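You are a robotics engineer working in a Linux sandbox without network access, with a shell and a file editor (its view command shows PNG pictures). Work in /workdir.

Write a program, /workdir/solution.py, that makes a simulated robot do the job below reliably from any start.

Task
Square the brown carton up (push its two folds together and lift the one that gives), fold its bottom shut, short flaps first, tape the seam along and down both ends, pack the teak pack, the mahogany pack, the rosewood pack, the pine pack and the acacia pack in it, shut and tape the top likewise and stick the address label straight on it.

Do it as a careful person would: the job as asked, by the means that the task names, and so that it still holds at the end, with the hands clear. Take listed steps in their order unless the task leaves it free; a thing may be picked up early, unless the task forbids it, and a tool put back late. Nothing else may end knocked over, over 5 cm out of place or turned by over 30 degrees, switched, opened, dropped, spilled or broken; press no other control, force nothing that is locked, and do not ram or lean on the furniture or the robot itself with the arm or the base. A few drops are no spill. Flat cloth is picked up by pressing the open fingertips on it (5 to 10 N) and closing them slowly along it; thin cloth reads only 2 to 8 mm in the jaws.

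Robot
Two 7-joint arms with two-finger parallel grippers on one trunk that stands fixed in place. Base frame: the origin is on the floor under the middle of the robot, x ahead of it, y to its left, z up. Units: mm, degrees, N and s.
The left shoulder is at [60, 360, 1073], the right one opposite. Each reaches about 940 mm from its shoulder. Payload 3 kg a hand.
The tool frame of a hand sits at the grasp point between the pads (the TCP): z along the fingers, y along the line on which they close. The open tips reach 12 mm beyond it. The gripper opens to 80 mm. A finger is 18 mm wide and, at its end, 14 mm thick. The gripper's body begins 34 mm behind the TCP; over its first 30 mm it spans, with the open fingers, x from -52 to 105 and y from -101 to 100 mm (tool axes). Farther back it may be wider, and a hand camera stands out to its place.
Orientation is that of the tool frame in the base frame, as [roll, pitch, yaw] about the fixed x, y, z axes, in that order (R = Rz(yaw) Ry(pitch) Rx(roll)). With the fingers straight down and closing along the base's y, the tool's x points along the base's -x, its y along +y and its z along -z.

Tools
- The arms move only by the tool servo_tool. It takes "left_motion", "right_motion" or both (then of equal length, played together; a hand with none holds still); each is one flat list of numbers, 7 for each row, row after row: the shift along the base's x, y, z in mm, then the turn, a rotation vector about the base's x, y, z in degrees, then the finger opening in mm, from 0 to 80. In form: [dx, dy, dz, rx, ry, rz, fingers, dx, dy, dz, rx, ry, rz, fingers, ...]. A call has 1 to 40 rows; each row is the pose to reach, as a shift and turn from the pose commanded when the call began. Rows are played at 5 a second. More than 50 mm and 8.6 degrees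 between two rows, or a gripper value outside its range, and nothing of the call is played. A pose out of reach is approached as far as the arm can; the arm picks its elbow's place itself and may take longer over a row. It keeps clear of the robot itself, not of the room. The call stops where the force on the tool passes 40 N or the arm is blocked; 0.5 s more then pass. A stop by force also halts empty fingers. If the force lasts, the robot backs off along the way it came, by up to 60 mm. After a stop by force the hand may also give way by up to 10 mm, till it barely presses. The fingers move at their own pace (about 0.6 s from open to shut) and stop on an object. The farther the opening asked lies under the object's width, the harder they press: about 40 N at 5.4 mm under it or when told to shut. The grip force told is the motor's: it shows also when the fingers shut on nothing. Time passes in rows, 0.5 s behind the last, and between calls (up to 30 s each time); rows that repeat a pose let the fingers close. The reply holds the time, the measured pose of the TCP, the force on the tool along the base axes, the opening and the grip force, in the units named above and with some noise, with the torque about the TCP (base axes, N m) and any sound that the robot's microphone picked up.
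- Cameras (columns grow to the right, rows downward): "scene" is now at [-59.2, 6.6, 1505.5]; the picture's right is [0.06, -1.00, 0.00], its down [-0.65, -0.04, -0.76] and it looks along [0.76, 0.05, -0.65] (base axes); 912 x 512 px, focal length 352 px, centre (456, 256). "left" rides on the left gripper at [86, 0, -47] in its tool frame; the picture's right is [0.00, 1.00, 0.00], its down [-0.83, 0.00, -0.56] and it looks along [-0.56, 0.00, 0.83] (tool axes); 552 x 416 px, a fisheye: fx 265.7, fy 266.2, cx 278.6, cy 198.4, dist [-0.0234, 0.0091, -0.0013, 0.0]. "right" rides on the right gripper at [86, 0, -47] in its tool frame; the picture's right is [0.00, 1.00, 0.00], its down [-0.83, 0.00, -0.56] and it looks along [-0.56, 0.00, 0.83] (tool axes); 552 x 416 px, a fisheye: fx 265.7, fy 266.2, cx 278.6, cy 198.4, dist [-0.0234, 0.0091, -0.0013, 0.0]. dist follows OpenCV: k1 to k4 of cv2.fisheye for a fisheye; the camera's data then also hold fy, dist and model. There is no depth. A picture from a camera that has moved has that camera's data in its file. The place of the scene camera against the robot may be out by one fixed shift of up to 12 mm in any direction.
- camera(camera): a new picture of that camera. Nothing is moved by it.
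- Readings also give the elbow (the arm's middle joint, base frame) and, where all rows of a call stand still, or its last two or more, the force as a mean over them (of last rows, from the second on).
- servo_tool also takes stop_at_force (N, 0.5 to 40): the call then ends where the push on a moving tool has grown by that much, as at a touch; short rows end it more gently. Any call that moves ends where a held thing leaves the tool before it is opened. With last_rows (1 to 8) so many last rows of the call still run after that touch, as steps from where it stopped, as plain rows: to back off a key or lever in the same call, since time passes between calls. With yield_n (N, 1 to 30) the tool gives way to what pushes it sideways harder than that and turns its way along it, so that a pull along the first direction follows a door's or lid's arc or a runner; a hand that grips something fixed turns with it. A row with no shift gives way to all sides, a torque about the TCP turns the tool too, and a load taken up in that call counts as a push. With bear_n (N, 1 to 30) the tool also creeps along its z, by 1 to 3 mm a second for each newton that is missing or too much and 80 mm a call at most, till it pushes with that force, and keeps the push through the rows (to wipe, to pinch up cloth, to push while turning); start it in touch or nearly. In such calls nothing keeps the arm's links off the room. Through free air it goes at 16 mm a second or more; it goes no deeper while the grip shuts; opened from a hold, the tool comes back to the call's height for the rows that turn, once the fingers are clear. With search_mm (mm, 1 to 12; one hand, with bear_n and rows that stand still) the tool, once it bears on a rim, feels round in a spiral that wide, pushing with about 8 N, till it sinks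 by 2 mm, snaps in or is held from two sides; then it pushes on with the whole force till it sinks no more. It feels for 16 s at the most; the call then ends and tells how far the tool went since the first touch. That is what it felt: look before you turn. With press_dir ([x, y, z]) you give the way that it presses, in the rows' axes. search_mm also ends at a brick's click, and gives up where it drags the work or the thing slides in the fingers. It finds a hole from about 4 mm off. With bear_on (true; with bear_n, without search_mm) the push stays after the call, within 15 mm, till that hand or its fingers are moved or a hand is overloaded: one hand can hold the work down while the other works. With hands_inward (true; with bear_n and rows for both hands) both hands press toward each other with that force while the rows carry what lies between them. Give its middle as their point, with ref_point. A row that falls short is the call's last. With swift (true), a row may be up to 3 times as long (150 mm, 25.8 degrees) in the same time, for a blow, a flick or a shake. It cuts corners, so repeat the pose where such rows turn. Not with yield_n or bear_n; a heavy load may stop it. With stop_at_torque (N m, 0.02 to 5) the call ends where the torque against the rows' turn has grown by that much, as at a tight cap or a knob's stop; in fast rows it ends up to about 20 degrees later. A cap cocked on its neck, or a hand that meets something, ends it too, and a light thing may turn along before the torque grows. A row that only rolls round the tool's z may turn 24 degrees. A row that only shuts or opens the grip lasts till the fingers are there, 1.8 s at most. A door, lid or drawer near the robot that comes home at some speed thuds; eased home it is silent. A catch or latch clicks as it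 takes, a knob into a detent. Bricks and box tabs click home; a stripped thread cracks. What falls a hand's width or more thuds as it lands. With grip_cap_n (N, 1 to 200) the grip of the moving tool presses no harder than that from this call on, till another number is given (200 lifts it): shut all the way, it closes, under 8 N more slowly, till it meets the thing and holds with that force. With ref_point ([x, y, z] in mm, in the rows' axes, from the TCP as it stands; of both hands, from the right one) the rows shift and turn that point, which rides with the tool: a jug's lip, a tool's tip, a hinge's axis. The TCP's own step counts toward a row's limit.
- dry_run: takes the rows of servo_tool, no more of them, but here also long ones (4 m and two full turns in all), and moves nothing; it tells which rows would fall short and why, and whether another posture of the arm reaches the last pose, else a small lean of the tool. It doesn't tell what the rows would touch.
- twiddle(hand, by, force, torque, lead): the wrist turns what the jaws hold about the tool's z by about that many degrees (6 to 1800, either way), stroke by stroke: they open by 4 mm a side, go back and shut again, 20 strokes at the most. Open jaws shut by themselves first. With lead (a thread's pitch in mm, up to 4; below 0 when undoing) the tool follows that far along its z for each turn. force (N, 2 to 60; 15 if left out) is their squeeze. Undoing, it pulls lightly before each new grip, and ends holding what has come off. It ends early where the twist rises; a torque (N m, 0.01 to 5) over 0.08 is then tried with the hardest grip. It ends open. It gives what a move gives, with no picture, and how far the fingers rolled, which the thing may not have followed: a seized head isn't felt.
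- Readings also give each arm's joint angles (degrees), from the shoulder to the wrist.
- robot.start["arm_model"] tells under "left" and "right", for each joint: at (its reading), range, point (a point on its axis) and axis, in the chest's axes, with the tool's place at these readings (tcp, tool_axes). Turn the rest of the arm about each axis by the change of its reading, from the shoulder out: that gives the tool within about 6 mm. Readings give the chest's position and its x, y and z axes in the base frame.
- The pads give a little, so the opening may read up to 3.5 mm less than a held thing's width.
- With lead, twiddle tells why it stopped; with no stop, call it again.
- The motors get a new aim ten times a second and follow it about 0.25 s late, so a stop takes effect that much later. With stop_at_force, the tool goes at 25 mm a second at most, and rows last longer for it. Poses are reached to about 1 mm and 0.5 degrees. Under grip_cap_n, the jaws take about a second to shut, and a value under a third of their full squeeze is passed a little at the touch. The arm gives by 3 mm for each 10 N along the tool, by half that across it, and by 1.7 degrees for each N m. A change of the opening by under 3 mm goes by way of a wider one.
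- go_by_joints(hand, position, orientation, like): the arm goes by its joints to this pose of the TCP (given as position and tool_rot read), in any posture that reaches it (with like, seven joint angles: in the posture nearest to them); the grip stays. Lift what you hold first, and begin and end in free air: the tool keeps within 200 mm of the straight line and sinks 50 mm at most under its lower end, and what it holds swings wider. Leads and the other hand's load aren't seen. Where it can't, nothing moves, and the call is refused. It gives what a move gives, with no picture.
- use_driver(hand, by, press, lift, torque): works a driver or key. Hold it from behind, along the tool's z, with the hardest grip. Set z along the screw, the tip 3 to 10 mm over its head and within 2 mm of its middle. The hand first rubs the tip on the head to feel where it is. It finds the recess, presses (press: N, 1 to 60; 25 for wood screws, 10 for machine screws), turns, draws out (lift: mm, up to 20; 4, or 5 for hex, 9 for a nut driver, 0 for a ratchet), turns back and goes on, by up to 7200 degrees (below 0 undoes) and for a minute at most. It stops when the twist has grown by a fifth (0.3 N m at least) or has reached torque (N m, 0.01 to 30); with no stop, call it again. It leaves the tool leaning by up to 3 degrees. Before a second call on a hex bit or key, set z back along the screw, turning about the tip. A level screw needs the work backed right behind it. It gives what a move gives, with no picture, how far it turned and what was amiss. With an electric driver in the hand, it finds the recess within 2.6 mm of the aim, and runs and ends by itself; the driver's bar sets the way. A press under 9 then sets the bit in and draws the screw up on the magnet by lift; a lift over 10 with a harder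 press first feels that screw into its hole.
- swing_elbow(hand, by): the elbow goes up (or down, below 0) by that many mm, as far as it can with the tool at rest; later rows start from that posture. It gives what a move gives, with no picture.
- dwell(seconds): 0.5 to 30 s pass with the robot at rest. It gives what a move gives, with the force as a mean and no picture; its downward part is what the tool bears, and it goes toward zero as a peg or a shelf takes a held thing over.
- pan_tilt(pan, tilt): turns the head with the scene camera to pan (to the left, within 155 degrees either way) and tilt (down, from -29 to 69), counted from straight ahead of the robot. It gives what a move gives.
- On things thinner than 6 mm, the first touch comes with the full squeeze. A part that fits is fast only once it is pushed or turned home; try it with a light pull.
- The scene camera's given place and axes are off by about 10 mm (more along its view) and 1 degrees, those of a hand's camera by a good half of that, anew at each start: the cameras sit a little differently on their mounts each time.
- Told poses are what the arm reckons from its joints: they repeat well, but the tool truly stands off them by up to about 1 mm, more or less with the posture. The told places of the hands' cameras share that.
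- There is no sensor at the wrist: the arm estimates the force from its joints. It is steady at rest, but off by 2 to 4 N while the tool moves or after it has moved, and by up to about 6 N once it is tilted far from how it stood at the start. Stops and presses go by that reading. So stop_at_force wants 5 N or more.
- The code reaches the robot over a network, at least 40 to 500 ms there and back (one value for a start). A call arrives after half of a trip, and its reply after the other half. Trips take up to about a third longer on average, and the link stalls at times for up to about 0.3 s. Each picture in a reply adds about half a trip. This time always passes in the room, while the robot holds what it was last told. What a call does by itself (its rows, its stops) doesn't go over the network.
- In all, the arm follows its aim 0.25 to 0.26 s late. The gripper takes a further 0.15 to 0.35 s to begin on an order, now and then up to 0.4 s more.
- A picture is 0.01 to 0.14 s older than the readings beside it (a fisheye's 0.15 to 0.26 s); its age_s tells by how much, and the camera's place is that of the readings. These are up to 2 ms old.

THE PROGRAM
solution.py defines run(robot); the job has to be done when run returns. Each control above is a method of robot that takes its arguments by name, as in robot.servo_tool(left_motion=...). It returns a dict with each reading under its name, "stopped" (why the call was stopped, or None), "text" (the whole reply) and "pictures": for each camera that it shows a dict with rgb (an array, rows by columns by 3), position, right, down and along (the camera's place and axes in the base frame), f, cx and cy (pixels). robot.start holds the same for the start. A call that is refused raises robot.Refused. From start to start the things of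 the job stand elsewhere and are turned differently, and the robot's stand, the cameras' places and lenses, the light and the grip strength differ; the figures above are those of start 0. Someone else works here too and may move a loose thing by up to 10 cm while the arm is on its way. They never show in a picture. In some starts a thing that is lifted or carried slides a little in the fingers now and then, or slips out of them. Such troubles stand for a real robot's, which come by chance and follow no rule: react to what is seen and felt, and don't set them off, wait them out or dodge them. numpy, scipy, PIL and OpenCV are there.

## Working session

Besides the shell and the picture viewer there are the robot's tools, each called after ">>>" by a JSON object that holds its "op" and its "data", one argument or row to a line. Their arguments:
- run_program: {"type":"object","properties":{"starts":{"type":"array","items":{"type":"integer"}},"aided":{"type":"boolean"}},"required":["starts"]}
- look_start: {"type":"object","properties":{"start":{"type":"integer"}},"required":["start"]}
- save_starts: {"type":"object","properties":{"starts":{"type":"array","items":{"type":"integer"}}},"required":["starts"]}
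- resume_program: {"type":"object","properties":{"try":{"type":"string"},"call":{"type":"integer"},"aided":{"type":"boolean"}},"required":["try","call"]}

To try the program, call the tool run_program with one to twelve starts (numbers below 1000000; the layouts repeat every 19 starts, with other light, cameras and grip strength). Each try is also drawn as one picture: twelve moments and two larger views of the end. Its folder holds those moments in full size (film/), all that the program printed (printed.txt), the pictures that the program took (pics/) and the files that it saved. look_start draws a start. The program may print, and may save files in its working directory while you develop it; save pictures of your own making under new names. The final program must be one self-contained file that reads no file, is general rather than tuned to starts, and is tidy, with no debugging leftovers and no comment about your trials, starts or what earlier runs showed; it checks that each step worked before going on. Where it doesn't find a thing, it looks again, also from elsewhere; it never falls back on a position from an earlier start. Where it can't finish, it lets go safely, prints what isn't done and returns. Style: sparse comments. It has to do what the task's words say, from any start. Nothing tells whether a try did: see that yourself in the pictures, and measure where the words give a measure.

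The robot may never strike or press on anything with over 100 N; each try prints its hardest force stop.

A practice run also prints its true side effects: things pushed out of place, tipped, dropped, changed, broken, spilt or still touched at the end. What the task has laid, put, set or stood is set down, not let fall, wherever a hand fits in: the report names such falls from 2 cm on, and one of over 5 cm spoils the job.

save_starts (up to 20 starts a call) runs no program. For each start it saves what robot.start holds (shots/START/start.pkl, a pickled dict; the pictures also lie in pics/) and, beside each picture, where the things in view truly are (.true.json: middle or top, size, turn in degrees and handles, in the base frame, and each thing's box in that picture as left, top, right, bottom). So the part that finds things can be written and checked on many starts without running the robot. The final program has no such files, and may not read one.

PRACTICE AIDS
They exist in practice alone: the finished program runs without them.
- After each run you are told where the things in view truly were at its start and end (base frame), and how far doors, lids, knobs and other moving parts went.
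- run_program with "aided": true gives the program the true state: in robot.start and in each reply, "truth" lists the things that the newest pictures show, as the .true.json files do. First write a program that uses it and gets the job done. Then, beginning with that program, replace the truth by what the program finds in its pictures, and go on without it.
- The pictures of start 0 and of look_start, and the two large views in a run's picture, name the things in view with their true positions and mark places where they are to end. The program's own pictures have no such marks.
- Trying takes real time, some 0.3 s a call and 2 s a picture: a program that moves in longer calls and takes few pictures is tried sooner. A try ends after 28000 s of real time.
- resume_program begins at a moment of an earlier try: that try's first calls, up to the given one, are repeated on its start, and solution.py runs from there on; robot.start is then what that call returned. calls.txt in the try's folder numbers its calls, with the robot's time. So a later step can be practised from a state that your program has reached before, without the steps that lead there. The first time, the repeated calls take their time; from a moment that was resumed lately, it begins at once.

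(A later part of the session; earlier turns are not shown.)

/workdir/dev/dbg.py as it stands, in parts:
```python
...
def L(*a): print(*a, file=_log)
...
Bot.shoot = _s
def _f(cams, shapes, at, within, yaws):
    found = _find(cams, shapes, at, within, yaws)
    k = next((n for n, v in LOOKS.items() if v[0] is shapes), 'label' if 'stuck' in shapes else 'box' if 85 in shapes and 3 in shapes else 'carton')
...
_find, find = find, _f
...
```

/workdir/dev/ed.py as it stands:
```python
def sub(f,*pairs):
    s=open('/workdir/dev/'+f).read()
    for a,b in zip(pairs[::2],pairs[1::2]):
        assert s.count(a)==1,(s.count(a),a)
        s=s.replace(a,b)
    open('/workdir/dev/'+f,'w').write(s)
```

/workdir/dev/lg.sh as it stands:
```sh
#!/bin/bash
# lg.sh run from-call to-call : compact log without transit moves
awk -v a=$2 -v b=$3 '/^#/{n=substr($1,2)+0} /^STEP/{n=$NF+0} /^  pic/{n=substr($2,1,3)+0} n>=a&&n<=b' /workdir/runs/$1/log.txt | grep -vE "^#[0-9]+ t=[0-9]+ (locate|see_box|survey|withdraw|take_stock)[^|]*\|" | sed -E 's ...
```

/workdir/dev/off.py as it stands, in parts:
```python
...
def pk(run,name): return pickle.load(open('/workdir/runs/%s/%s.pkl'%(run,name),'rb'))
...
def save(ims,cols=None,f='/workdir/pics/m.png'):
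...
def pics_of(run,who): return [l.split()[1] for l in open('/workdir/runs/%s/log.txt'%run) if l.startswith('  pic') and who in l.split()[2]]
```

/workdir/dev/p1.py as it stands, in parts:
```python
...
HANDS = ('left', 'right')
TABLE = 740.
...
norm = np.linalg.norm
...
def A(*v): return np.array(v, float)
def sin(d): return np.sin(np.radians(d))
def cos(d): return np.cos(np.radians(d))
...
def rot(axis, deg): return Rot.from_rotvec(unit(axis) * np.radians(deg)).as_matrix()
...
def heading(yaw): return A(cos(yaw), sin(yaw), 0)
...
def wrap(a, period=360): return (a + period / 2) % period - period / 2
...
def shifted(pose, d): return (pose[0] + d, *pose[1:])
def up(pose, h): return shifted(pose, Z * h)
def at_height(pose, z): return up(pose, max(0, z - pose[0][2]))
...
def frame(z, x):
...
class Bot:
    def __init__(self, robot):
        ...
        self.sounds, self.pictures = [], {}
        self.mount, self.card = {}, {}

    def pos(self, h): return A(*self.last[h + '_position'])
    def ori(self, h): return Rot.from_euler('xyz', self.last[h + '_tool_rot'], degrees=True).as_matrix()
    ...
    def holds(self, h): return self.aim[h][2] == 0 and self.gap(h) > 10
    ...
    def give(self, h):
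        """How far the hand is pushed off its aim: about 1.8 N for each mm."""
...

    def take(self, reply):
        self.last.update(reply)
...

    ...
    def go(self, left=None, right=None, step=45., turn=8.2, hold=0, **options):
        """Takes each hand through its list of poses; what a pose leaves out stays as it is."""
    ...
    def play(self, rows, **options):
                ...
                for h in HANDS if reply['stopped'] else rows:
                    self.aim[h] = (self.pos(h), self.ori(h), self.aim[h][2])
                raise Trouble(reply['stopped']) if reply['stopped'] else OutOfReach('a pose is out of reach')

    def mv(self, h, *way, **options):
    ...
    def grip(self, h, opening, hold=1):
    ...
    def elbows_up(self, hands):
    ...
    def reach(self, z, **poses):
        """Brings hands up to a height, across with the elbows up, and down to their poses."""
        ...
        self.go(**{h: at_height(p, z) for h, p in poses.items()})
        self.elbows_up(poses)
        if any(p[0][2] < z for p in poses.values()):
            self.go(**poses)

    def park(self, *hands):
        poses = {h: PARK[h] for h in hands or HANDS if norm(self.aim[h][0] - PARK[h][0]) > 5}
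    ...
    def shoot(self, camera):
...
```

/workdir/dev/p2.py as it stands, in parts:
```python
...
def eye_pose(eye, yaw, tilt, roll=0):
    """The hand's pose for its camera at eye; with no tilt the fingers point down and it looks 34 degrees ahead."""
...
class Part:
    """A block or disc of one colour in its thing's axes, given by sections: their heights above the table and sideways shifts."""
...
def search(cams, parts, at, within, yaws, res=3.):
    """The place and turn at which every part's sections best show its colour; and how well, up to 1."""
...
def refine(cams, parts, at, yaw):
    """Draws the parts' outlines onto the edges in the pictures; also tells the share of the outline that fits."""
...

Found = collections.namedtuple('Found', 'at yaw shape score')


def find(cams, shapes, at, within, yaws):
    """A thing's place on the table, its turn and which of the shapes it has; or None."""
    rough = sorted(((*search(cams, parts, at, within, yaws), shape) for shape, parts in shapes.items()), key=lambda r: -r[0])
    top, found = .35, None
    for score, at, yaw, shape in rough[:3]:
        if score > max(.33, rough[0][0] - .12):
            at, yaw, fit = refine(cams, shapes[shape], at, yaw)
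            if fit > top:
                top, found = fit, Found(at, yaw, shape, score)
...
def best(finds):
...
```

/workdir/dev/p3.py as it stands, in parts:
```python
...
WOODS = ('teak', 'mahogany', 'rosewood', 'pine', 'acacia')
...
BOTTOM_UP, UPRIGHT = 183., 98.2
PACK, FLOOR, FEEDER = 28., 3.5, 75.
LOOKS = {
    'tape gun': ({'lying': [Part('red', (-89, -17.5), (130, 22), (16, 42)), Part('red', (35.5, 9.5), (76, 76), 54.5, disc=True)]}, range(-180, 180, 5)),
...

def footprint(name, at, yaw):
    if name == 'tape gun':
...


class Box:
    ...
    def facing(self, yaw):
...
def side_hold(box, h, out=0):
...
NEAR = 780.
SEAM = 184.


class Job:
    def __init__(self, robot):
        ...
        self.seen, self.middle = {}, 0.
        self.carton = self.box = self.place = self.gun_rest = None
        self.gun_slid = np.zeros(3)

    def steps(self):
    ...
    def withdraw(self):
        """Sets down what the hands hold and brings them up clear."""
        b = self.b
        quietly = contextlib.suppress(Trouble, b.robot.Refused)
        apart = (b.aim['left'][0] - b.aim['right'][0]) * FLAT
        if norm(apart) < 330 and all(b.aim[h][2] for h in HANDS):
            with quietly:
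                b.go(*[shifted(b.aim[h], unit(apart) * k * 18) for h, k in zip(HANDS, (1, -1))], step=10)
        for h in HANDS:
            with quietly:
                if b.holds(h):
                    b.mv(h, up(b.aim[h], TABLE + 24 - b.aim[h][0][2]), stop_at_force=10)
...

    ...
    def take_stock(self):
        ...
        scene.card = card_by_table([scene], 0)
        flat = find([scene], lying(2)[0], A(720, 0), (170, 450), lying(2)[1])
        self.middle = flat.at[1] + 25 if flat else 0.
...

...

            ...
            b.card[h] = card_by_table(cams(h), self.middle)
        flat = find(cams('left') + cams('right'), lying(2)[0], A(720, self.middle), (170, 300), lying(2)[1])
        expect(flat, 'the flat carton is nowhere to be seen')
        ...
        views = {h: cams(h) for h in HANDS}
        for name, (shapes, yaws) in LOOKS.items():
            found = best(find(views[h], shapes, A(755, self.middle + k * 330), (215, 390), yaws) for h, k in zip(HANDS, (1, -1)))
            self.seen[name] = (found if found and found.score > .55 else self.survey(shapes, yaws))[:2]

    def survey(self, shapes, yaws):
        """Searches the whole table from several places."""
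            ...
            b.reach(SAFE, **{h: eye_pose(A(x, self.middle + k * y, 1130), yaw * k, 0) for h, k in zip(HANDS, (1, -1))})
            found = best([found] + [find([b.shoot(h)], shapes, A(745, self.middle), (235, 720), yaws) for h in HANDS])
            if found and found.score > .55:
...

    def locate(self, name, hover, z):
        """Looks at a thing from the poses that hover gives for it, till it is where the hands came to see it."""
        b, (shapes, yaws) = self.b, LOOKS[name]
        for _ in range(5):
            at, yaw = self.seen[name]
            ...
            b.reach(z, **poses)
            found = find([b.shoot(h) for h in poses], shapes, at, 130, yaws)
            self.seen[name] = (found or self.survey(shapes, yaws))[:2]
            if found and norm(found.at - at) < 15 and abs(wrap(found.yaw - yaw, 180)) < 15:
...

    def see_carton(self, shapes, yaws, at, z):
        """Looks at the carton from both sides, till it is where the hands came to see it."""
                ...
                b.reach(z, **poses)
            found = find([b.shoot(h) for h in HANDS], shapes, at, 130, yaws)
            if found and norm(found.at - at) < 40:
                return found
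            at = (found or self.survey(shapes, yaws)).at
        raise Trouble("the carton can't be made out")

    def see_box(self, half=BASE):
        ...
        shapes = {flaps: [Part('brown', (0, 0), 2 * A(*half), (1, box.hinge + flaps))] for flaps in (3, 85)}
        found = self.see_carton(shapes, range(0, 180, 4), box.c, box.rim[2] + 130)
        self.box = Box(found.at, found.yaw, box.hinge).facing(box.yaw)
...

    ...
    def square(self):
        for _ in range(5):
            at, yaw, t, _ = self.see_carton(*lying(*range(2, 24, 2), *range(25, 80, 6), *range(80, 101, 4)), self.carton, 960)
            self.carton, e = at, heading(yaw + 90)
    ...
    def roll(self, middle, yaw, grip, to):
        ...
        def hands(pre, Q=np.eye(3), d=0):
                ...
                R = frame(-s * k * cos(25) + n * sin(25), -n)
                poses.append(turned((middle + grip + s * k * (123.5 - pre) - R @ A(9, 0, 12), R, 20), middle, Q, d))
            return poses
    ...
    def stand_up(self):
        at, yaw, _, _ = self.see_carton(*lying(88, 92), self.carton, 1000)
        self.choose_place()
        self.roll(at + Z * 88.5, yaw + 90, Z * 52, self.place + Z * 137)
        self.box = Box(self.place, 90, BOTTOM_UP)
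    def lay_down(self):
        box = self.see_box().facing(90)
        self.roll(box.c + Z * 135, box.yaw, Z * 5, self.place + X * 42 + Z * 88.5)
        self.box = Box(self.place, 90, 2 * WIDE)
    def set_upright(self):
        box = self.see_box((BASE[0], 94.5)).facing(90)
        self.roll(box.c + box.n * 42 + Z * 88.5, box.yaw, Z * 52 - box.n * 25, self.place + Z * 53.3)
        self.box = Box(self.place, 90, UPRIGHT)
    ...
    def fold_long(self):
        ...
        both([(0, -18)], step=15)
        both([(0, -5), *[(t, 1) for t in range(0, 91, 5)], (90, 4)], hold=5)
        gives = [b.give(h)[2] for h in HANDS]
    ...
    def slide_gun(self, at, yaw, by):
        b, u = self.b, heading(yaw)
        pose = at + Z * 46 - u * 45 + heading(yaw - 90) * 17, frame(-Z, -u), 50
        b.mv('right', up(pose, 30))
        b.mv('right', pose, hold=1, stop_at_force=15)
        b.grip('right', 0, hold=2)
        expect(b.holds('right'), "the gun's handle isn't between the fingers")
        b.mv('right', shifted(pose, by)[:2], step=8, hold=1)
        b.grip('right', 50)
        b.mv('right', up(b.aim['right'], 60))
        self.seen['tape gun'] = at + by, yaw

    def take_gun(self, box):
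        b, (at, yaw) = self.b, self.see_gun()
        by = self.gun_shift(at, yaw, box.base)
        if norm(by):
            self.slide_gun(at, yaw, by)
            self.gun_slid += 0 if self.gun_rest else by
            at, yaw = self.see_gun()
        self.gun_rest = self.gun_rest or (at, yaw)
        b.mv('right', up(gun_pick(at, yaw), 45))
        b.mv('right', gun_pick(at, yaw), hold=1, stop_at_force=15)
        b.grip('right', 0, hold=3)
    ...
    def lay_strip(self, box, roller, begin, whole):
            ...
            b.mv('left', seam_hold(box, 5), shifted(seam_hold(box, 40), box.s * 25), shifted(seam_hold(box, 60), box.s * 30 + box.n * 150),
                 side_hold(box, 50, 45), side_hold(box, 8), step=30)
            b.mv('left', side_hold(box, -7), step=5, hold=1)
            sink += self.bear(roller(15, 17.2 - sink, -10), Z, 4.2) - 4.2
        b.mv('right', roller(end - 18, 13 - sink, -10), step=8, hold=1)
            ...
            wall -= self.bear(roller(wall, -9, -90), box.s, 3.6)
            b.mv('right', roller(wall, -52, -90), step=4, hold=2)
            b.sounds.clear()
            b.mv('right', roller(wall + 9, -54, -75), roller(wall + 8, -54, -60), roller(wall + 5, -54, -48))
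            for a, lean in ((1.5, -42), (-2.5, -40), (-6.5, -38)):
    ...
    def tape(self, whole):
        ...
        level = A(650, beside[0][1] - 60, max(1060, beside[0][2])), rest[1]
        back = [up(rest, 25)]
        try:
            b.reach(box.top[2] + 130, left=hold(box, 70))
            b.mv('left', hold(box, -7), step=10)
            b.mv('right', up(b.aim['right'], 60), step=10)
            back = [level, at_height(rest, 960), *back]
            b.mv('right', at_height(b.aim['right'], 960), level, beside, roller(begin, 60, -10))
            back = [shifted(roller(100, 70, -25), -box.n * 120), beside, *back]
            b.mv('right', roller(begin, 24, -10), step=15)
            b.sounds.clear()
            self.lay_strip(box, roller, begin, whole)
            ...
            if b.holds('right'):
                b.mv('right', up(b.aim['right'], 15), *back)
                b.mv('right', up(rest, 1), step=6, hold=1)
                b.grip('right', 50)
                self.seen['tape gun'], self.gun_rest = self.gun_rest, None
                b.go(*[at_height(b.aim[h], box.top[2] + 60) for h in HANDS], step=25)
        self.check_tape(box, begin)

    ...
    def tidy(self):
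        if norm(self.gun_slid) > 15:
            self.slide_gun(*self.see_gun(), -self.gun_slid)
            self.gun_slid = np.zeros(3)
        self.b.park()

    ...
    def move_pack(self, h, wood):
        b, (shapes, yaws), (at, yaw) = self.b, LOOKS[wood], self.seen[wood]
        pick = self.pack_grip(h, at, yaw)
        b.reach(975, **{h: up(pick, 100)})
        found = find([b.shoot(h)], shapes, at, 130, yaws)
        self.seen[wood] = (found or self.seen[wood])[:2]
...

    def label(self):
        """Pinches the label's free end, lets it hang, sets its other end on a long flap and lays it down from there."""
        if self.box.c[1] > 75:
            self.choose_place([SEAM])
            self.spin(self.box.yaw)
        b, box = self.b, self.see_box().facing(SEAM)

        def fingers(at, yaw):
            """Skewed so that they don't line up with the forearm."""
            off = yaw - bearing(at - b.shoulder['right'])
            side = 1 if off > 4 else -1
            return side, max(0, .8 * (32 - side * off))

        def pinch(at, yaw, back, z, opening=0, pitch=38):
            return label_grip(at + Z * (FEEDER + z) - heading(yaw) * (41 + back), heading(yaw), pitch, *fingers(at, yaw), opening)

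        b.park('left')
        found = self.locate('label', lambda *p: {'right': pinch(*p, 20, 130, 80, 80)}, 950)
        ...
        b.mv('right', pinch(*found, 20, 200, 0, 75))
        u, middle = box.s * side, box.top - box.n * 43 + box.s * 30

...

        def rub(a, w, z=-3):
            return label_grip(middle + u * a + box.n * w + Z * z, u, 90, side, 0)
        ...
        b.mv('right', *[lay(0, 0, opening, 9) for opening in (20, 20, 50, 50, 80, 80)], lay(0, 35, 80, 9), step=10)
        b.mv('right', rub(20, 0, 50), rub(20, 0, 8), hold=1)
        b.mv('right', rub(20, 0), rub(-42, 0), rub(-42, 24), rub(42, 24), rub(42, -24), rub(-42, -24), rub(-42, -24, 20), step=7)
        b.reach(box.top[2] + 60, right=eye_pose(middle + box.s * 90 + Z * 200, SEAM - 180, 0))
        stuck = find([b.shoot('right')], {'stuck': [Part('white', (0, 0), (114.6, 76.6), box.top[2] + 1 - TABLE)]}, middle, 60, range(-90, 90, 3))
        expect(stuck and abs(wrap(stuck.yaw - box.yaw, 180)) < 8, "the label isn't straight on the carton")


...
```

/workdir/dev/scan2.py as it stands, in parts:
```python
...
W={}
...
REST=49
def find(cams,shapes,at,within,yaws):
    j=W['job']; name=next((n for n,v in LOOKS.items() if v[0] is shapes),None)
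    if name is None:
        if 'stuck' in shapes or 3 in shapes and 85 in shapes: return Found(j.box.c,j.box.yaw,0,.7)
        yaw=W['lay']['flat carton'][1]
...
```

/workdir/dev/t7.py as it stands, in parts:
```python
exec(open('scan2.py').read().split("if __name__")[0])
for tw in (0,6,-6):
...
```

View /workdir/pics/m.png

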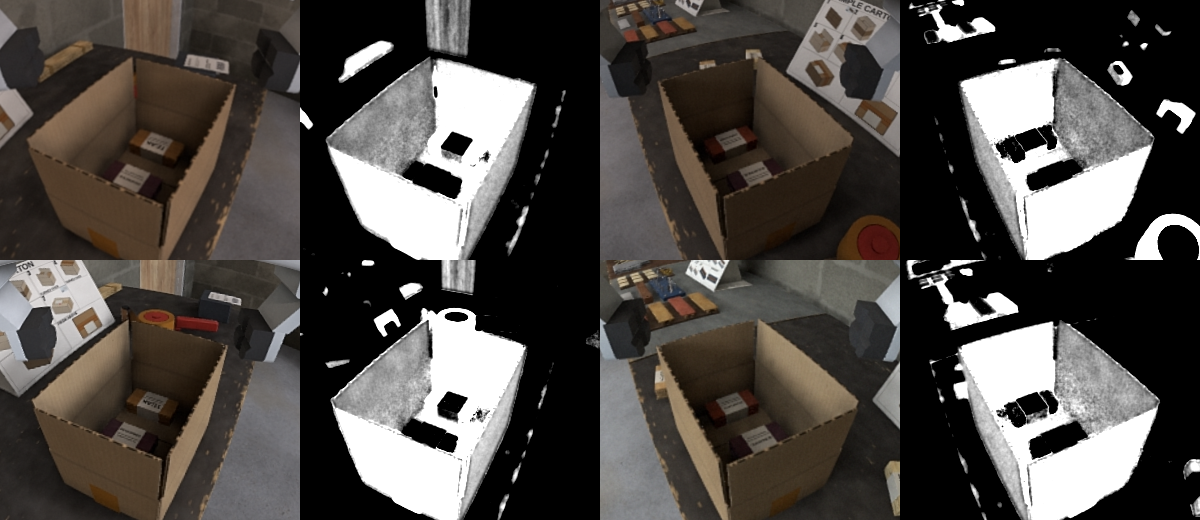

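```bash
cd /workdir/dev; python3 - <<'E'
exec(open('off.py').read())
ims=[]
for run in ('060_start226','060_start219'):
    n=[x for x in pics_of(run,'label:1190')][0]
    ims.append(cv2.resize(pk(run,n)['rgb'][::-1,::-1][60:330,130:430],None,fx=2,fy=2))
save(ims,2)
E
for r in 218 226 219; do grep -E "  pic [0-9]+l" ../runs/060_start$r/log.txt | grep " ac \[" | head -1 | cut -c40-420;  grep -E "fold_short:(86[0-9])|fold_long:88" ../runs/060_start$r/log.txt | sed -E 's/ q\[[^]]*\]//g; s/<[a-z_]+:[0-9]+//; s/\[ +/[/g; s/ +/ /g; s/\. / /g; s/\.\]/]/g' | grep -E ":863|:864|:883" | cut -c1-170; done; grep -n "felt = \|gives = " ../solution.py
```

```text
c [704.0, -39.0, 814.0] 179.0 0; back T -1.5; in [676.0, -38.0, 748.0] 89.0; left B 89.8; left wall 89.3; ma [699.0, 58.0, 761.0] 2.0 0; pi [704.0, -39.0, 786.0] 179.0 0; right B 89.8; ro [702.0, -39.0, 758.0] 0.0 0; te [701.0, -132.0, 761.0] 0.0 0
#122 t=237 fold_long:883 | l [675 28 944] g[0.7 2.3 4.6] F[-2 4 10] 59.8/0 | r [680 -47 944] g[1 -2.6 4.7] F[1 -6 9] 59.9/0
#584 t=1027 fold_long:883 | l [673 28 859] g[0.7 2.3 5.1] F[-2 5 9] 59.9/0 | r [680 -47 860] g[1.9 -2.7 5.6] F[-1 -6 10] 60.1/0
c [707.0, -33.0, 814.0] 179.0 0; back T -1.5; front T -0.6; in [681.0, -33.0, 748.0] 89.0; left B 89.8; left wall 89.1; ma [705.0, 64.0, 761.0] 1.0 0; pi [706.0, -34.0, 786.0] -1.0 0; right B 89.8; ro [706.0, -32.0, 758.0] 0.0 0; te [704.0, -126.0, 761.0] 180.0 0
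#136 t=252 fold_long:883 | l [673 6 944] g[0.8 1.9 4.4] F[-1 4 6] 59.9/0 | r [679 -68 944] g[1.5 -2.1 4.7] F[1 -5 9] 59.9/0
#574 t=986 fold_long:883 | l [672 17 859] g[0.4 1.6 5.1] F[-4 4 10] 59.7/0 | r [679 -56 860] g[1.1 -1.5 5.2] F[1 -3 10] 60.2/0
c [672.0, 102.0, 813.0] 0.0 0; back T -1.5; in [645.0, 99.0, 748.0] 91.0; left B 89.7; left wall 89.6; ma [666.0, 197.0, 761.0] -179.0 0; pi [672.0, 98.0, 785.0] 1.0 0; right B 89.7; ro [672.0, 99.0, 757.0] -179.0 0; te [670.0, 6.0, 761.0] 1.0 0
#123 t=272 fold_long:883 | l [674 50 944] g[0.7 2.1 4.5] F[-0 4 8] 59.7/0 | r [679 -24 944] g[1.4 -2.3 4.5] F[0 -4 9] 60.0/1
#629 t=1270 fold_long:883 | l [674 17 860] g[0.2 1.1 5.2] F[-0 6 10] 60.0/0 | r [680 -57 860] g[1.3 -2.8 5.2] F[1 -6 10] 60.0/0
863:        felt = min(norm(b.give(h)) for h in HANDS)
884:        gives = [b.give(h)[2] for h in HANDS]
```

View /workdir/pics/m.png

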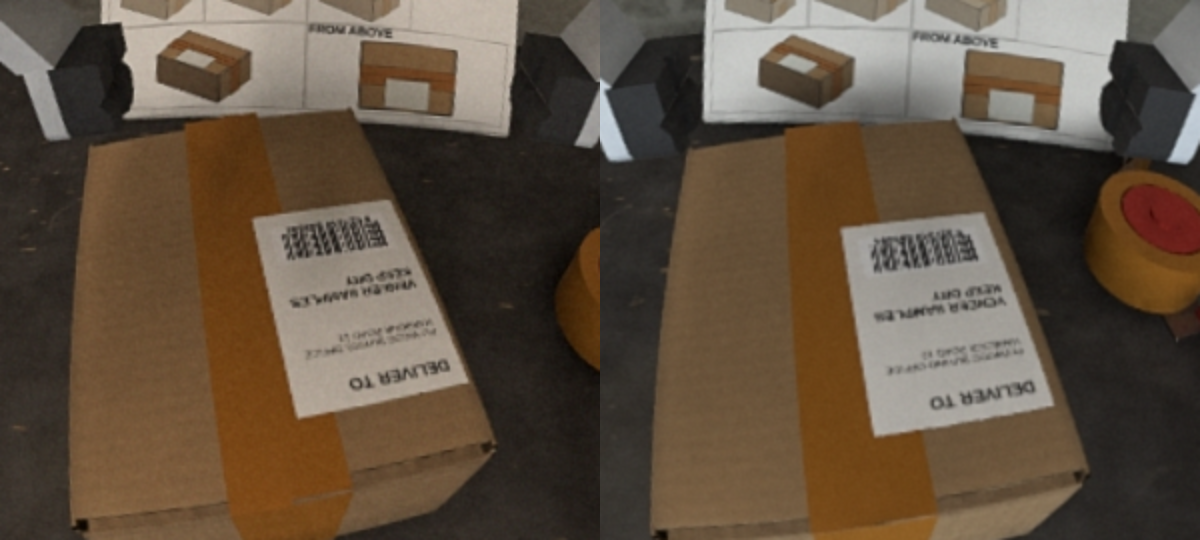

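```bash
cd /workdir/dev; awk '/^STEP label/{k++} k>=2' ../runs/060_start219/log.txt | grep -E "find label|TROUBLE|!!|label:11[67]" | sed -E 's/ q\[[^]]*\]//g; s/\[ +/[/g; s/ +/ /g; s/\. / /g; s/\.\]/]/g' | cut -c1-150 | head -30; for r in 218 226 222 219; do grep -E "find [a-z ]+/(lying|fed)" ../runs/060_start$r/log.txt | awk '{for(i=1;i<=NF;i++) if($i=="score") s=$(i+1); printf "%s%s:%s ", substr($2,1,2), ($3=="x6"||$4=="x6")?"6":"", s}' | cut -c1-700; echo; done
```

```text
#856 t=1726 label:1166 | l [431 470 1100] g[0.8 -0.5 0.2] F[-0 -1 1] 80.2/0
#859 t=1733 locate:619<label:1167 | r [625 -517 958] g[-1 0.5 0.8] F[0 2 1] 80.2/0
 pic 861r locate:620<label:1167 ac [720.0, -6.0, 813.0] 103.0 0; in [730.0, -32.0, 748.0] -167.0; ma [629.0, -32.0, 761.0] -77.0 0; pi [724.0, -5.0, 7
 find label/fed x1 score 0.33 fit 0.43 [695.5 -609 ] -0.1 err [-13.5 -529 ] -14.1
#862 t=1736 locate:619<label:1167 | r [632 -611 957] g[-0.7 0.1 -0.1] F[-1 1 2] 80.2/0
 pic 864r locate:620<label:1167 ac [720.0, -6.0, 813.0] 103.0 0; in [730.0, -32.0, 748.0] -167.0; ma [629.0, -32.0, 761.0] -77.0 0; pi [724.0, -5.0, 7
 find label x1 NONE (first shape: score 0.31 fit 0.31) [704.5 -633 ] 0
 find label/fed x1 score 0.71 fit 0.50 [715.3 -113.4] 13.6 err [6.3 -33.4] -0.4
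 find label/fed x1 score 0.69 fit 0.50 [714.2 -64.5] 13.6 err [5.2 15.5] -0.4
#873 t=1754 locate:619<label:1167 | r [653 -124 956] g[-0.4 0.2 -0.1] F[-1 2 -1] 80.2/0
 pic 875r locate:620<label:1167 ac [720.0, -6.0, 813.0] 103.0 0; back B 90.0; back T 90.1; front B 90.0; front T 90.1; in [730.0, -32.0, 748.0] -167.0
 find label/fed x1 score 0.59 fit 0.61 [709.9 -70.8] 13.7 err [0.9 9.2] -0.3
#876 t=1757 locate:619<label:1167 | r [648 -82 956] g[-0.3 -0.2 0.2] F[-0 1 -0] 80.2/0
 pic 878r locate:620<label:1167 ac [720.0, -6.0, 813.0] 103.0 0; back B 90.0; back T 90.1; front B 90.0; front T 90.1; in [730.0, -32.0, 748.0] -167.0
 find label/fed x1 score 0.54 fit 0.44 [693.9 -87.8] -76.4 err [-15.1 -7.8] 89.6
#880 t=1764 locate:619<label:1167 | r [679 -26 957] g[-0.4 0 -0 ] F[-1 1 0] 80.2/0
 pic 882r locate:620<label:1167 ac [720.0, -6.0, 813.0] 103.0 0; back B 90.0; back T 90.1; front B 90.0; front T 90.1; in [730.0, -32.0, 748.0] -167.0
 find label/fed x1 score 0.57 fit 0.44 [697.8 -84.6] -76.4 err [-11.2 -4.6] 89.6
#883 t=1768 label:1169 | r [678 -3 957] g[-0.5 -0.4 0.1] F[1 1 0] 36.1/0
 !! a pose is out of reach ['right hand out of reach, approached as far as the arm can: row 3 (row 3: the arm would meet the other arm; short by 12.0 
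#885 t=1771 label:1170 | r [678 0 924] g[0 0 0] F[-1 0 2] 36.1/0
TROUBLE OutOfReach('a pose is out of reach')
#900 t=1796 label:1166 | l [429 471 1100] g[-0.9 0.7 0.3] F[-0 0 2] 80.2/0
#902 t=1800 locate:619<label:1167 | r [683 -25 958] g[0.3 -1.5 1.3] F[-1 1 1] 80.2/0
 pic 904r locate:620<label:1167 ac [720.0, -6.0, 813.0] 103.0 0; back B 90.0; back T 90.1; front B 90.0; front T 90.1; in [730.0, -32.0, 748.0] -167.0
 find label/fed x1 score 0.56 fit 0.44 [702.6 -107.8] -76.5 err [-6.4 -27.8] 89.5
#905 t=1803 locate:619<label:1167 | r [687 -47 957] g[-0.6 -0.7 0.5] F[-1 0 -0] 80.2/0
 pic 907r locate:620<label:1167 ac [720.0, -6.0, 813.0] 103.0 0; back B 90.0; back T 90.1; front B 90.0; front T 90.1; in [730.0, -32.0, 748.0] -167.0
 find label/fed x1 score 0.56 fit 0.44 [701.7 -103.3] -76.5 err [-7.3 -23.3] 89.5
#908 t=1807 label:1169 | r [682 -21 956] g[-0.2 0.1 -0.1] F[-0 1 0] 35.7/0
ta6:0.88 la6:0.52 la6:0.88 te6:0.83 ma6:0.85 ro6:0.72 pi6:0.56 ac6:0.78 ta:0.92 ta:0.93 te:0.86 te:0.88 ma:0.86 ma:0.89 ro:0.80 ro:0.83 ro:0.82 ro:0.84 pi:0.63 pi:0.73 pi:0.73 pi:0.77 ac:0.83 ac:0.84 ta:0.92 ta:0.92 ta:0.92 ta:0.93 ta:0.93 

ta6:0.93 la6:0.56 la6:0.89 te6:0.81 ma6:0.70 ro6:0.81 pi6:0.53 pi:0.63 pi:0.55 ac6:0.80 ta:0.93 ta:0.93 ta:0.94 te:0.81 te:0.85 ma:0.76 ma:0.84 ma:0.86 ma:0.87 ro:0.85 ro:0.83 ro:0.84 pi:0.77 pi:0.75 ac:0.85 ac:0.83 ta:0.92 ta:0.93 ta:0.93 la:0.88 la:0.63 la:0.64 la:0.63 la:0.64 la:0.62 la:0.64 la:0.63 la:0.64 la:0.62 la:0.64 la:0.64 la:0.64 la:0.63 la:0.64 la:0.51 la:0.62 la:0.64 la:0.63 la:0.64 la:0.60 la:0.64 la:0.62 la:0.64 la:0.63 la:0.64 la:0.52 la:0.63 la:0.64 

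ta6:0.93 la6:0.44 la6:0.88 te6:0.84 ma6:0.75 ro6:0.84 pi6:0.63 ac6:0.79 ta:0.94 ta:0.92 ta:0.92 ta:0.90 ta:0.89 ta:0.91 

ta6:0.92 la6:0.57 la6:0.82 te6:0.80 ma6:0.73 ro6:0.73 pi6:0.66 pi6:0.59 ac6:0.81 ta:0.92 ta:0.90 ta:0.91 te:0.81 te:0.83 ma:0.82 ma:0.85 ma:0.85 ma:0.85 ro:0.80 ro:0.84 ro:0.85 ro:0.86 pi:0.56 pi:0.70 pi:0.67 pi:0.61 ac:0.83 ac:0.80 ta:0.91 ta:0.90 ta:0.90 ta:0.90 la:0.92 la:0.33 la:0.71 la:0.69 la:0.59 la:0.54 la:0.57 la:0.56 la:0.56 la:0.56 
```

```bash
cd /workdir/dev; ./lg.sh 060_start219 447 566 130 | grep -vE "pic|see_carton|stow|move_pack" | cut -c1-120 | head -60
```

```text
STEP pack ('pine',) call 447
 find box/85 x2 score 0.38 fit 0.64 [679 6.7] 89.4 err [1 -0.3] 0.4
 find box/85 x2 score 0.38 fit 0.64 [679 6.7] 89.4 err [1 -0.3] 0.4
#456 t=925 swing:797 | l [592 7 968] g[-0.3 -0.2 -0.2] F[0 1 -0] 43.7/0 | r [431 -470 1099] g[1.2 0.1 -0.6] F[0 1 2] 79.
#459 t=929 swing:797 | l [592 8 948] g[-0.3 0.1 -0.1] F[2 1 1] 43.7/0 | r [430 -470 1099] g[0.3 0 -0.6] F[-1 0 2] 79.4/0
#460 t=931 swing:798 | l [592 8 908] g[0.3 0.5 -0.5] F[-2 1 1] 43.7/0
#461 t=933 swing:799 | l [592 8 908] g[0.2 0.6 -0.2] F[-1 2 0] 3.0/40
#462 t=937 swing:802 | l [588 160 909] g[-0.2 0.4 -0.1] F[-1 -1 -0] 3.0/40
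#463 t=939 swing:803 | l [588 160 909] g[-0.3 0.3 -0.5] F[-1 0 1] 44.5/0
#464 t=940 swing:804 | l [587 160 969] g[-0.7 0.2 0.1] F[1 0 1] 44.5/0
 find box/85 x2 score 0.35 fit 0.56 [674.3 163.4] 90.2 err [0.3 2.4] 0.2
#472 t=952 pack:1087 | l [430 470 1100] g[-0.3 0.2 0 ] F[0 0 2] 80.2/0
 find pine/lying x1 score 0.56 fit 0.67 [881.2 -46.2] 57.9 err [-0.8 -0.2] -0.1
#478 t=965 draw_in:1066 | r [796 -78 984] g[-0.1 0.3 -0.9] F[2 2 2] 4.9/0
#480 t=967 draw_in:1066 | r [797 -79 983] g[0 -0.2 0 ] F[2 0 3] 4.9/0
#481 t=970 draw_in:1067 | r [866 -52 808] g[-0.2 0.3 0.3] F[1 2 3] 4.9/0
#482 t=973 draw_in:1068 | r [882 -47 783] g[1.4 -0.4 4 ] F[2 4 6] 4.9/0
#483 t=976 draw_in:1069 | r [796 -136 783] g[1.1 0.7 4.2] F[3 3 8] 4.9/0
#484 t=979 draw_in:1070 | r [776 -144 982] g[-0.2 -0.2 -0.8] F[1 3 1] 4.9/0
 find pine/lying x1 score 0.70 fit 0.65 [795.9 -135.6] 57.8 err [-1.1 -0.6] -0.2
 find box/85 x2 score 0.35 fit 0.57 [674.1 163.5] 90.1 err [0.1 2.5] 0.1
#496 t=1002 swing:797 | l [586 164 968] g[-0.8 0.7 0.3] F[0 1 1] 44.1/0 | r [432 -468 1100] g[1.5 1.6 -0.1] F[-1 1 1] 80
#499 t=1006 swing:797 | l [586 164 948] g[-0.6 0.2 0.1] F[0 -1 2] 44.1/0 | r [430 -470 1100] g[0 -0.1 -0.2] F[-1 2 1] 80
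#500 t=1008 swing:798 | l [587 163 909] g[-0.4 0 0.4] F[-3 -0 1] 44.1/0
#501 t=1010 swing:799 | l [587 163 909] g[-0.4 -0.1 0.5] F[-3 -0 0] 3.0/40
#502 t=1012 swing:802 | l [558 101 908] g[-0.4 0.6 -0.8] F[2 1 1] 3.0/40
#503 t=1014 swing:803 | l [558 100 909] g[-0.3 0.4 -0.4] F[0 1 1] 44.1/0
#504 t=1016 swing:804 | l [557 100 969] g[-0.6 0.5 -0.2] F[0 0 1] 44.1/0
 find box/85 x2 score 0.36 fit 0.63 [644.9 98.2] 90.7 err [0.9 -0.8] -0.3
#512 t=1028 pack:1087 | l [430 469 1100] g[-0.4 -0.6 -0.1] F[-1 -1 2] 80.2/0
 find pine/lying x1 score 0.67 fit 0.65 [796 -135.8] 57.9 err [-1 -0.8] -0.1
 find pine/lying x1 score 0.61 fit 0.61 [796.1 -135.8] 58.2 err [-0.9 -0.8] 0.2
STEP pack ('acacia',) call 533
 find box/85 x2 score 0.43 fit 0.61 [645.3 101.8] 90.6 err [0.3 2.8] -0.4
#542 t=1083 pack:1087 | r [430 -471 1099] g[0 -0.8 -0.9] F[-1 1 1] 80.2/0
 find acacia/lying x1 score 0.83 fit 0.76 [605.7 427.5] 75.0 err [0.7 0.5] 0.0
 find acacia/lying x1 score 0.80 fit 0.65 [605.2 427.2] 75.3 err [0.2 0.2] 0.3
STEP centre () call 566
```

```bash
cd /workdir/dev; cp p1.py p1.b2; cp p2.py p2.b2; cp p3.py p3.b2; python3 - <<'E'
from ed import sub
sub('p1.py',
"        self.mount, self.card = {}, {}\n", "        self.mount, self.card = {}, {}\n        self.stopped = set()\n",
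"""                    self.aim[h] = (self.pos(h), self.ori(h), self.aim[h][2])
                raise""", """                    self.rest(h)
                    self.stopped.add(h)
                raise""",
"""    def take(self, reply):""", """    def rest(self, h):
        self.aim[h] = self.pos(h), self.ori(h), self.aim[h][2]

    def take(self, reply):""",
"""        self.elbows_up(poses)
        if any(""", """        self.elbows_up(poses)
        for h in self.stopped & set(poses):  # After a stop, only free air shows what the robot takes for its aim.
            self.rest(h)
            self.stopped.remove(h)
        if any(""")
sub('p2.py',
"""Found = collections.namedtuple('Found', 'at yaw shape score')


def find(cams, shapes, at, within, yaws):
    \"\"\"A thing's place on the table, its turn and which of the shapes it has; or None.\"\"\"
    rough = sorted(((*search(cams, parts, at, within, yaws), shape) for shape, parts in shapes.items()), key=lambda r: -r[0])
    top, found = .35, None
    for score, at, yaw, shape in rough[:3]:
        if score > max(.33, rough[0][0] - .12):
            at, yaw, fit = refine(cams, shapes[shape], at, yaw)
""", """Look = collections.namedtuple('Look', 'shapes yaws least')
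Found = collections.namedtuple('Found', 'at yaw shape score')


def find(cams, look, at, within):
    \"\"\"A thing's place on the table, its turn and which of its shapes it has; or None.\"\"\"
    rough = sorted(((*search(cams, parts, at, within, look.yaws), shape) for shape, parts in look.shapes.items()), key=lambda r: -r[0])
    top, found = .35, None
    for score, at, yaw, shape in rough[:3]:
        if score > max(look.least, rough[0][0] - .12):
            at, yaw, fit = refine(cams, look.shapes[shape], at, yaw)
""")
s=open('p3.py').read()
a=s.index("LOOKS = {"); b=s.index("def footprint")
s=s[:a]+'''LABEL = 114.6, 76.6
LOOKS = {
    'tape gun': Look({'lying': [Part('red', (-89, -17.5), (130, 22), (16, 42)), Part('red', (35.5, 9.5), (76, 76), HUB, disc=True)]}, range(-180, 180, 5), .5),
    'label': Look({'fed': [Part('white', (0, 0), LABEL, FEEDER)]}, range(-90, 90, 5), .7),
    **{wood: Look({'lying': [Part(colour, (u, 0), (size, 46), PACK, solid=True) for colour, u, size in ((wood, -35.5, 25), ('white', 0, 47), (wood, 35.5, 25))]},
                  range(-90, 90, 8), .38) for wood in WOODS},
}


def lying(*angles):
    """The unfolded carton on its side, opened by so many degrees."""
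    return Look({t: [Part('brown', (0, 0), (273, 240 - 6 * cos(t) + 7 * sin(t)), A(.5, 7, 0, 7) + 170 * sin(t) * A(0, 0, 1, 1), 85 * cos(t) * A(1, 1, -1, -1))]
                 for t in angles}, range(-48, 49, 3), .35)


'''+s[b:]
open('p3.py','w').write(s)
sub('p3.py',
"PACK, FLOOR, FEEDER = 28., 3.5, 75.", "PACK, FLOOR, FEEDER, HUB = 28., 3.5, 75., 54.5",
"find([scene], lying(2)[0], A(720, 0), (170, 450), lying(2)[1])", "find([scene], lying(2), A(720, 0), (170, 450))",
"find(cams('left') + cams('right'), lying(2)[0], A(720, self.middle), (170, 300), lying(2)[1])", "find(cams('left') + cams('right'), lying(2), A(720, self.middle), (170, 300))",
"""        for name, (shapes, yaws) in LOOKS.items():
            found = best(find(views[h], shapes, A(755, self.middle + k * 330), (215, 390), yaws) for h, k in zip(HANDS, (1, -1)))
            self.seen[name] = (found if found and found.score > .55 else self.survey(shapes, yaws))[:2]

    def survey(self, shapes, yaws):""", """        for name, look in LOOKS.items():
            found = best(find(views[h], look, A(755, self.middle + k * 330), (215, 390)) for h, k in zip(HANDS, (1, -1)))
            self.seen[name] = (found if found and found.score > .55 else self.survey(look))[:2]

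    def survey(self, look):""",
"find([b.shoot(h)], shapes, A(745, self.middle), (235, 720), yaws)", "find([b.shoot(h)], look, A(745, self.middle), (235, 720))",
"        b, (shapes, yaws) = self.b, LOOKS[name]\n", "        b = self.b\n",
"""            found = find([b.shoot(h) for h in poses], shapes, at, 130, yaws)
            self.seen[name] = (found or self.survey(shapes, yaws))[:2]""", """            found = find([b.shoot(h) for h in poses], LOOKS[name], at, 130)
            self.seen[name] = (found or self.survey(LOOKS[name]))[:2]""",
"def see_carton(self, shapes, yaws, at, z):", "def see_carton(self, look, at, z):",
"find([b.shoot(h) for h in HANDS], shapes, at, 130, yaws)", "find([b.shoot(h) for h in HANDS], look, at, 130)",
"at = (found or self.survey(shapes, yaws)).at", "at = (found or self.survey(look)).at",
"self.see_carton(shapes, range(0, 180, 4), box.c, box.rim[2] + 130)", "self.see_carton(Look(shapes, range(0, 180, 4), .22), box.c, box.rim[2] + 130)",
"self.see_carton(*lying(*range(2", "self.see_carton(lying(*range(2",
"self.see_carton(*lying(88, 92)", "self.see_carton(lying(88, 92)",
"        b, (shapes, yaws), (at, yaw) = self.b, LOOKS[wood], self.seen[wood]\n", "        b, (at, yaw) = self.b, self.seen[wood]\n",
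"find([b.shoot(h)], shapes, at, 130, yaws)", "find([b.shoot(h)], LOOKS[wood], at, 130)",
# rolls
"- R @ A(9, 0, 12), R, 20), middle, Q, d))", "- R @ A(9, 0, 12), R, 10), middle, Q, d))",
"yaw + 90, Z * 52, self.place + Z * 137)", "yaw + 90, Z * 67, self.place + Z * 137)",
"box.yaw, Z * 5, self.place + X * 42 + Z * 88.5)", "box.yaw, Z * 21 - box.n * 10, self.place + X * 42 + Z * 88.5)",
"Z * 52 - box.n * 25, self.place + Z * 53.3)", "Z * 67 - box.n * 35, self.place + Z * 53.3)",
# long flaps
"*[(t, 1) for t in range(0, 91, 5)], (90, 4)]", "*[(t, 1) for t in (*range(0, 81, 5), 84, 87, 90)], (90, 4)]",
# gun
"""        b, u = self.b, heading(yaw)
        pose = at + Z * 46 - u * 45 + heading(yaw - 90) * 17, frame(-Z, -u), 50
        b.mv('right', up(pose, 30))
        b.mv('right', pose, hold=1, stop_at_force=15)
        b.grip('right', 0, hold=2)
        expect(b.holds('right'), "the gun's handle isn't between the fingers")
        b.mv('right', shifted(pose, by)[:2], step=8, hold=1)
        b.grip('right', 50)
        b.mv('right', up(b.aim['right'], 60))
""", """        \"\"\"Slides the gun under the fingertips, which press on its roll's hub.\"\"\"
        b, pose = self.b, (at + rot(Z, yaw) @ A(35.5, 9.5, HUB + 12), frame(-Z, -heading(yaw)), 36)
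        b.mv('right', up(pose, 60), up(pose, 8), step=25)
        b.mv('right', up(pose, -5), step=3, hold=1)
        expect(b.give('right')[2] > 2, "the gun isn't under the fingers")
        b.mv('right', shifted(pose, by - Z * 5), step=8, hold=1)
        b.mv('right', shifted(pose, by + Z * 60), step=25)
""",
"""        b, (at, yaw) = self.b, self.see_gun()
        by = self.gun_shift(at, yaw, box.base)
        if norm(by):
            self.slide_gun(at, yaw, by)
            self.gun_slid += 0 if self.gun_rest else by
            at, yaw = self.see_gun()
        self.gun_rest = self.gun_rest or (at, yaw)
""", """        b = self.b
        for tries in range(3, -1, -1):
            at, yaw = self.see_gun()
            by = self.gun_shift(at, yaw, box.base)
            if not (tries and by.any()):
                break
            self.slide_gun(at, yaw, by * 1.1)
        self.gun_rest = self.gun_rest or (at, yaw)
""",
"""        if norm(self.gun_slid) > 15:
            self.slide_gun(*self.see_gun(), -self.gun_slid)
            self.gun_slid = np.zeros(3)
""", """        at, yaw = self.see_gun()
        if norm(self.gun_home - at) > 25:
            self.slide_gun(at, yaw, self.gun_home - at)
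""",
"""        self.carton = self.box = self.place = self.gun_rest = None
        self.gun_slid = np.zeros(3)
""", """        self.carton = self.box = self.place = self.gun_home = self.gun_rest = None
""",
"""else self.survey(look))[:2]

    def survey""", """else self.survey(look))[:2]
        self.gun_home = self.seen['tape gun'][0]

    def survey""",
"""                 side_hold(box, 50, 45), side_hold(box, 8), step=30)
            b.mv('left', side_hold(box, -7), step=5, hold=1)
""", """                 side_hold(box, 50, 45), side_hold(box, 8), step=30)
            b.mv('left', side_hold(box, -6), step=3, hold=1)
""",
"roller(wall, -52, -90)", "roller(wall, -47, -90)",
"roller(wall + 9, -54, -75), roller(wall + 8, -54, -60), roller(wall + 5, -54, -48))", "roller(wall + 9, -49, -75), roller(wall + 8, -52, -60), roller(wall + 5, -54, -48))",
"""        back = [up(rest, 25)]
        try:
            b.reach(box.top[2] + 130, left=hold(box, 70))
            b.mv('left', hold(box, -7), step=10)
            b.mv('right', up(b.aim['right'], 60), step=10)
            back = [level, at_height(rest, 960), *back]
            b.mv('right', at_height(b.aim['right'], 960), level, beside, roller(begin, 60, -10))
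            back = [shifted(roller(100, 70, -25), -box.n * 120), beside, *back]
            b.mv('right', roller(begin, 24, -10), step=15)
""", """        back = [level]
        try:
            b.mv('right', up(b.aim['right'], 60), step=10)
            b.mv('right', at_height(b.aim['right'], 960), level)
            b.reach(box.top[2] + 130, left=hold(box, 70))
            b.mv('left', hold(box, 8), step=10)
            b.mv('left', hold(box, -6), step=3)
            b.mv('right', beside, roller(begin, 60, -10))
            back = [shifted(roller(100, 70, -25), -box.n * 120), beside, level]
            b.mv('right', roller(begin, 24, -10), step=15)
""",
"""                b.mv('right', up(b.aim['right'], 15), *back)
                b.mv('right', up(rest, 1), step=6, hold=1)
""", """                b.mv('right', up(b.aim['right'], 15), *back)
                b.mv('left', at_height(b.aim['left'], box.top[2] + 130), step=30)
                b.mv('right', at_height(rest, 960), up(rest, 25))
                b.mv('right', up(rest, 1), step=6, hold=1)
""",
"""                b.go(*[at_height(b.aim[h], box.top[2] + 60) for h in HANDS], step=25)
""", """                b.mv('right', up(b.aim['right'], 60), step=25)
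""",
# label
"""    def label(self):
        \"\"\"Pinches the label's free end, lets it hang, sets its other end on a long flap and lays it down from there.\"\"\"
        if self.box.c[1] > 75:
            self.choose_place([SEAM])
            self.spin(self.box.yaw)
        b, box = self.b, self.see_box().facing(SEAM)
""", """    def label(self):
        if self.box.c[1] > 75:
            self.choose_place([SEAM])
            self.spin(self.box.yaw)
        for tries in (1, 0):
            box = self.see_box().facing(SEAM)
            look = Look({'stuck': [Part('white', (0, 0), LABEL, box.top[2] + 1 - TABLE)]}, range(-90, 90, 3), .5)
            stuck = find([self.b.shoot(h) for h in HANDS], look, box.c, 90)
            if stuck or not tries:
                break
            self.stick_label(box)
        expect(stuck and abs(wrap(stuck.yaw - box.yaw, 180)) < 8, "the label isn't straight on the carton")

    def stick_label(self, box):
        \"\"\"Pinches the label's free end, lets it hang, sets its other end on a long flap and lays it down from there.\"\"\"
        b = self.b
""",
"box.top - box.n * 43 + box.s * 30", "box.top - box.n * 43 + box.s * OFF",
"""        def rub(a, w, z=-3):""", """        def dab(a, w, z):""",
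"""        b.mv('right', rub(20, 0, 50), rub(20, 0, 8), hold=1)
        b.mv('right', rub(20, 0), rub(-42, 0), rub(-42, 24), rub(42, 24), rub(42, -24), rub(-42, -24), rub(-42, -24, 20), step=7)
        b.reach(box.top[2] + 60, right=eye_pose(middle + box.s * 90 + Z * 200, SEAM - 180, 0))
        stuck = find([b.shoot('right')], {'stuck': [Part('white', (0, 0), (114.6, 76.6), box.top[2] + 1 - TABLE)]}, middle, 60, range(-90, 90, 3))
        expect(stuck and abs(wrap(stuck.yaw - box.yaw, 180)) < 8, "the label isn't straight on the carton")
""", """        b.mv('right', dab(-42, 0, 50), dab(-42, 0, 10), hold=1)
        b.mv('right', *[dab(a, w, z) for a in (-42, -14, 14, 42) for w in (0, 24, -24) for z in (8, 8, 4, 1, -2, -3, -3, 3, 8)])
""",
"SEAM = 184.\n", "SEAM = 184.\nOFF = 0\n")
sub('dbg.py',
"""def _f(cams, shapes, at, within, yaws):
    found = _find(cams, shapes, at, within, yaws)""", """def _f(cams, look, at, within):
    found = _find(cams, look, at, within); shapes, yaws, _ = look""")
sub('scan2.py',"def find(cams,shapes,at,within,yaws):\n    j=W['job'];", "def find(cams,look,at,within):\n    shapes=look[0]; j=W['job'];",
"        if 'stuck' in shapes or 3 in shapes", "        if 'stuck' in shapes:\n            W['stuck']=not W.get('stuck',True)\n            if not W['stuck']: return None\n        if 'stuck' in shapes or 3 in shapes")
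E
./mk2.sh dbg.py; (timeout 560 python3 scan2.py 0 1 2 3 4 5 6 7 8 9 > s1.txt 2>&1 &  timeout 560 python3 scan2.py 10 11 12 13 14 15 16 17 18 > s2.txt 2>&1; wait); cat s1.txt s2.txt | grep . | cut -c1-220
```

```text
L0 t=1279 place [675. -20.]
L1 t=1316 place [675.  60.]
L2 t=1331 place [675.  10.]
L3 t=1340 place [675. -10.]
L4 t=1288 place [675. -20.]
L5 t=1299 place [675. -20.]
L6 t=1335 place [675. -20.]
L7 t=1328 place [675.  50.]
  stand it bottom up 23s {'left': (0, 'q2')} 
L8 t=1375 place [675. -20.]
L9 t=1380 place [675. -10.]
L10 t=1431 place [675. -20.]
L11 t=1513 place [675. -20.]
  tape the bottom's seam and one end 107s {'right': (4, 'q4')} 
  tape the bottom's other end 75s {'right': (4, 'q4')} 
L12 t=1332 place [675. -20.]
L13 t=1271 place [675.  70.]
pack the pine pack TROUBLE the pine pack is out of reach
  tape the top's seam and one end 92s {'left': (1, 'q7')} 
  stick the label on 98s {'right': (0, 'q4')} [(1201.2, 'right', array([725.,  35., 995.]), 2, 0, array([ 42.,  64., -18.,  30.,  -5.,  93., -60.])), (1201.2, 'right', array([725.,  35., 995.]), 2, 0, array([ 42.,  64., 
L14 t=1389 place [675. -20.]
L15 t=1286 place [675. -20.]
L16 t=1372 place [675. -20.]
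L17 t=1320 place [675. -20.]
L18 t=1377 place [675. -20.]
```

```bash
cd /workdir/dev; cat > t13.py <<'E'
exec(open('t6.py').read().split("for n in map")[0])
_sg=Job.slide_gun
def sg(j,at,yaw,by): print('   slide gun',at[:2],by[:2],'box',j.box.c[:2]); _sg(j,at,yaw,by)
Job.slide_gun=sg
for n in map(int,sys.argv[1:]): scan(n)
E
python3 t13.py 13 6 17 | cut -c1-200; python3 -c "
import pickle;L=pickle.load(open('layouts.pkl','rb'));print(L[13])"
```

```text
   slide gun [ 744. -163.] [-4. 44.] box [675. 120.]
    mah l [929. 425.] span 871 -> [826. 417.] way 17 fing 16  0.2s
   slide gun [ 740. -119.] [  4. -44.] box [675.  70.]
L13 t=1271 place [675.  70.]
pack the pine pack TROUBLE the pine pack is out of reach
  tape the top's seam and one end 92s {'left': (1, 'q7')} 
  stick the label on 98s {'right': (0, 'q4')} [(1201.2, 'right', array([725.,  35., 995.]), 2, 0, array([ 42.,  64., -18.,  30.,  -5.,  93., -60.])), (1201.2, 'right', array([725.,  35., 995.]), 2, 0,
   slide gun [ 744. -363.] [-4. 44.] box [675. -20.]
    ros l [857. 191.] span 815 -> [811. 201.] way 44 fing 58 box [675. -20.]->[675. -40.] 0.1s
    ros l [857. 191.] span 815 -> [811. 201.] way 44 fing 58  0.1s
   slide gun [ 740. -319.] [  4. -44.] box [675. -20.]
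L6 t=1335 place [675. -20.]

   slide gun [ 744. -363.] [-4. 44.] box [675. -30.]
    mah l [921. 215.] span 873 -> [749. 317.] way -8 fing 26  0.0s
   slide gun [ 740. -319.] [  4. -44.] box [675. -20.]
L17 t=1320 place [675. -20.]

{'tape gun': (array([ 744., -163.,  740.]), 5.0), 'label': (array([ 725., -315.,  740.]), 0.0), 'flat carton': (array([730., 215., 740.]), 0.0), 'teak': (array([592., 481., 740.]), 45.0), 'mahogany': (array([929., 425., 740.]), -86.0), 'rosewood': (array([718., 420., 740.]), -58.0), 'pine': (array([942., 312., 740.]), -87.0), 'acacia': (array([678., 602., 740.]), 55.0)}
```

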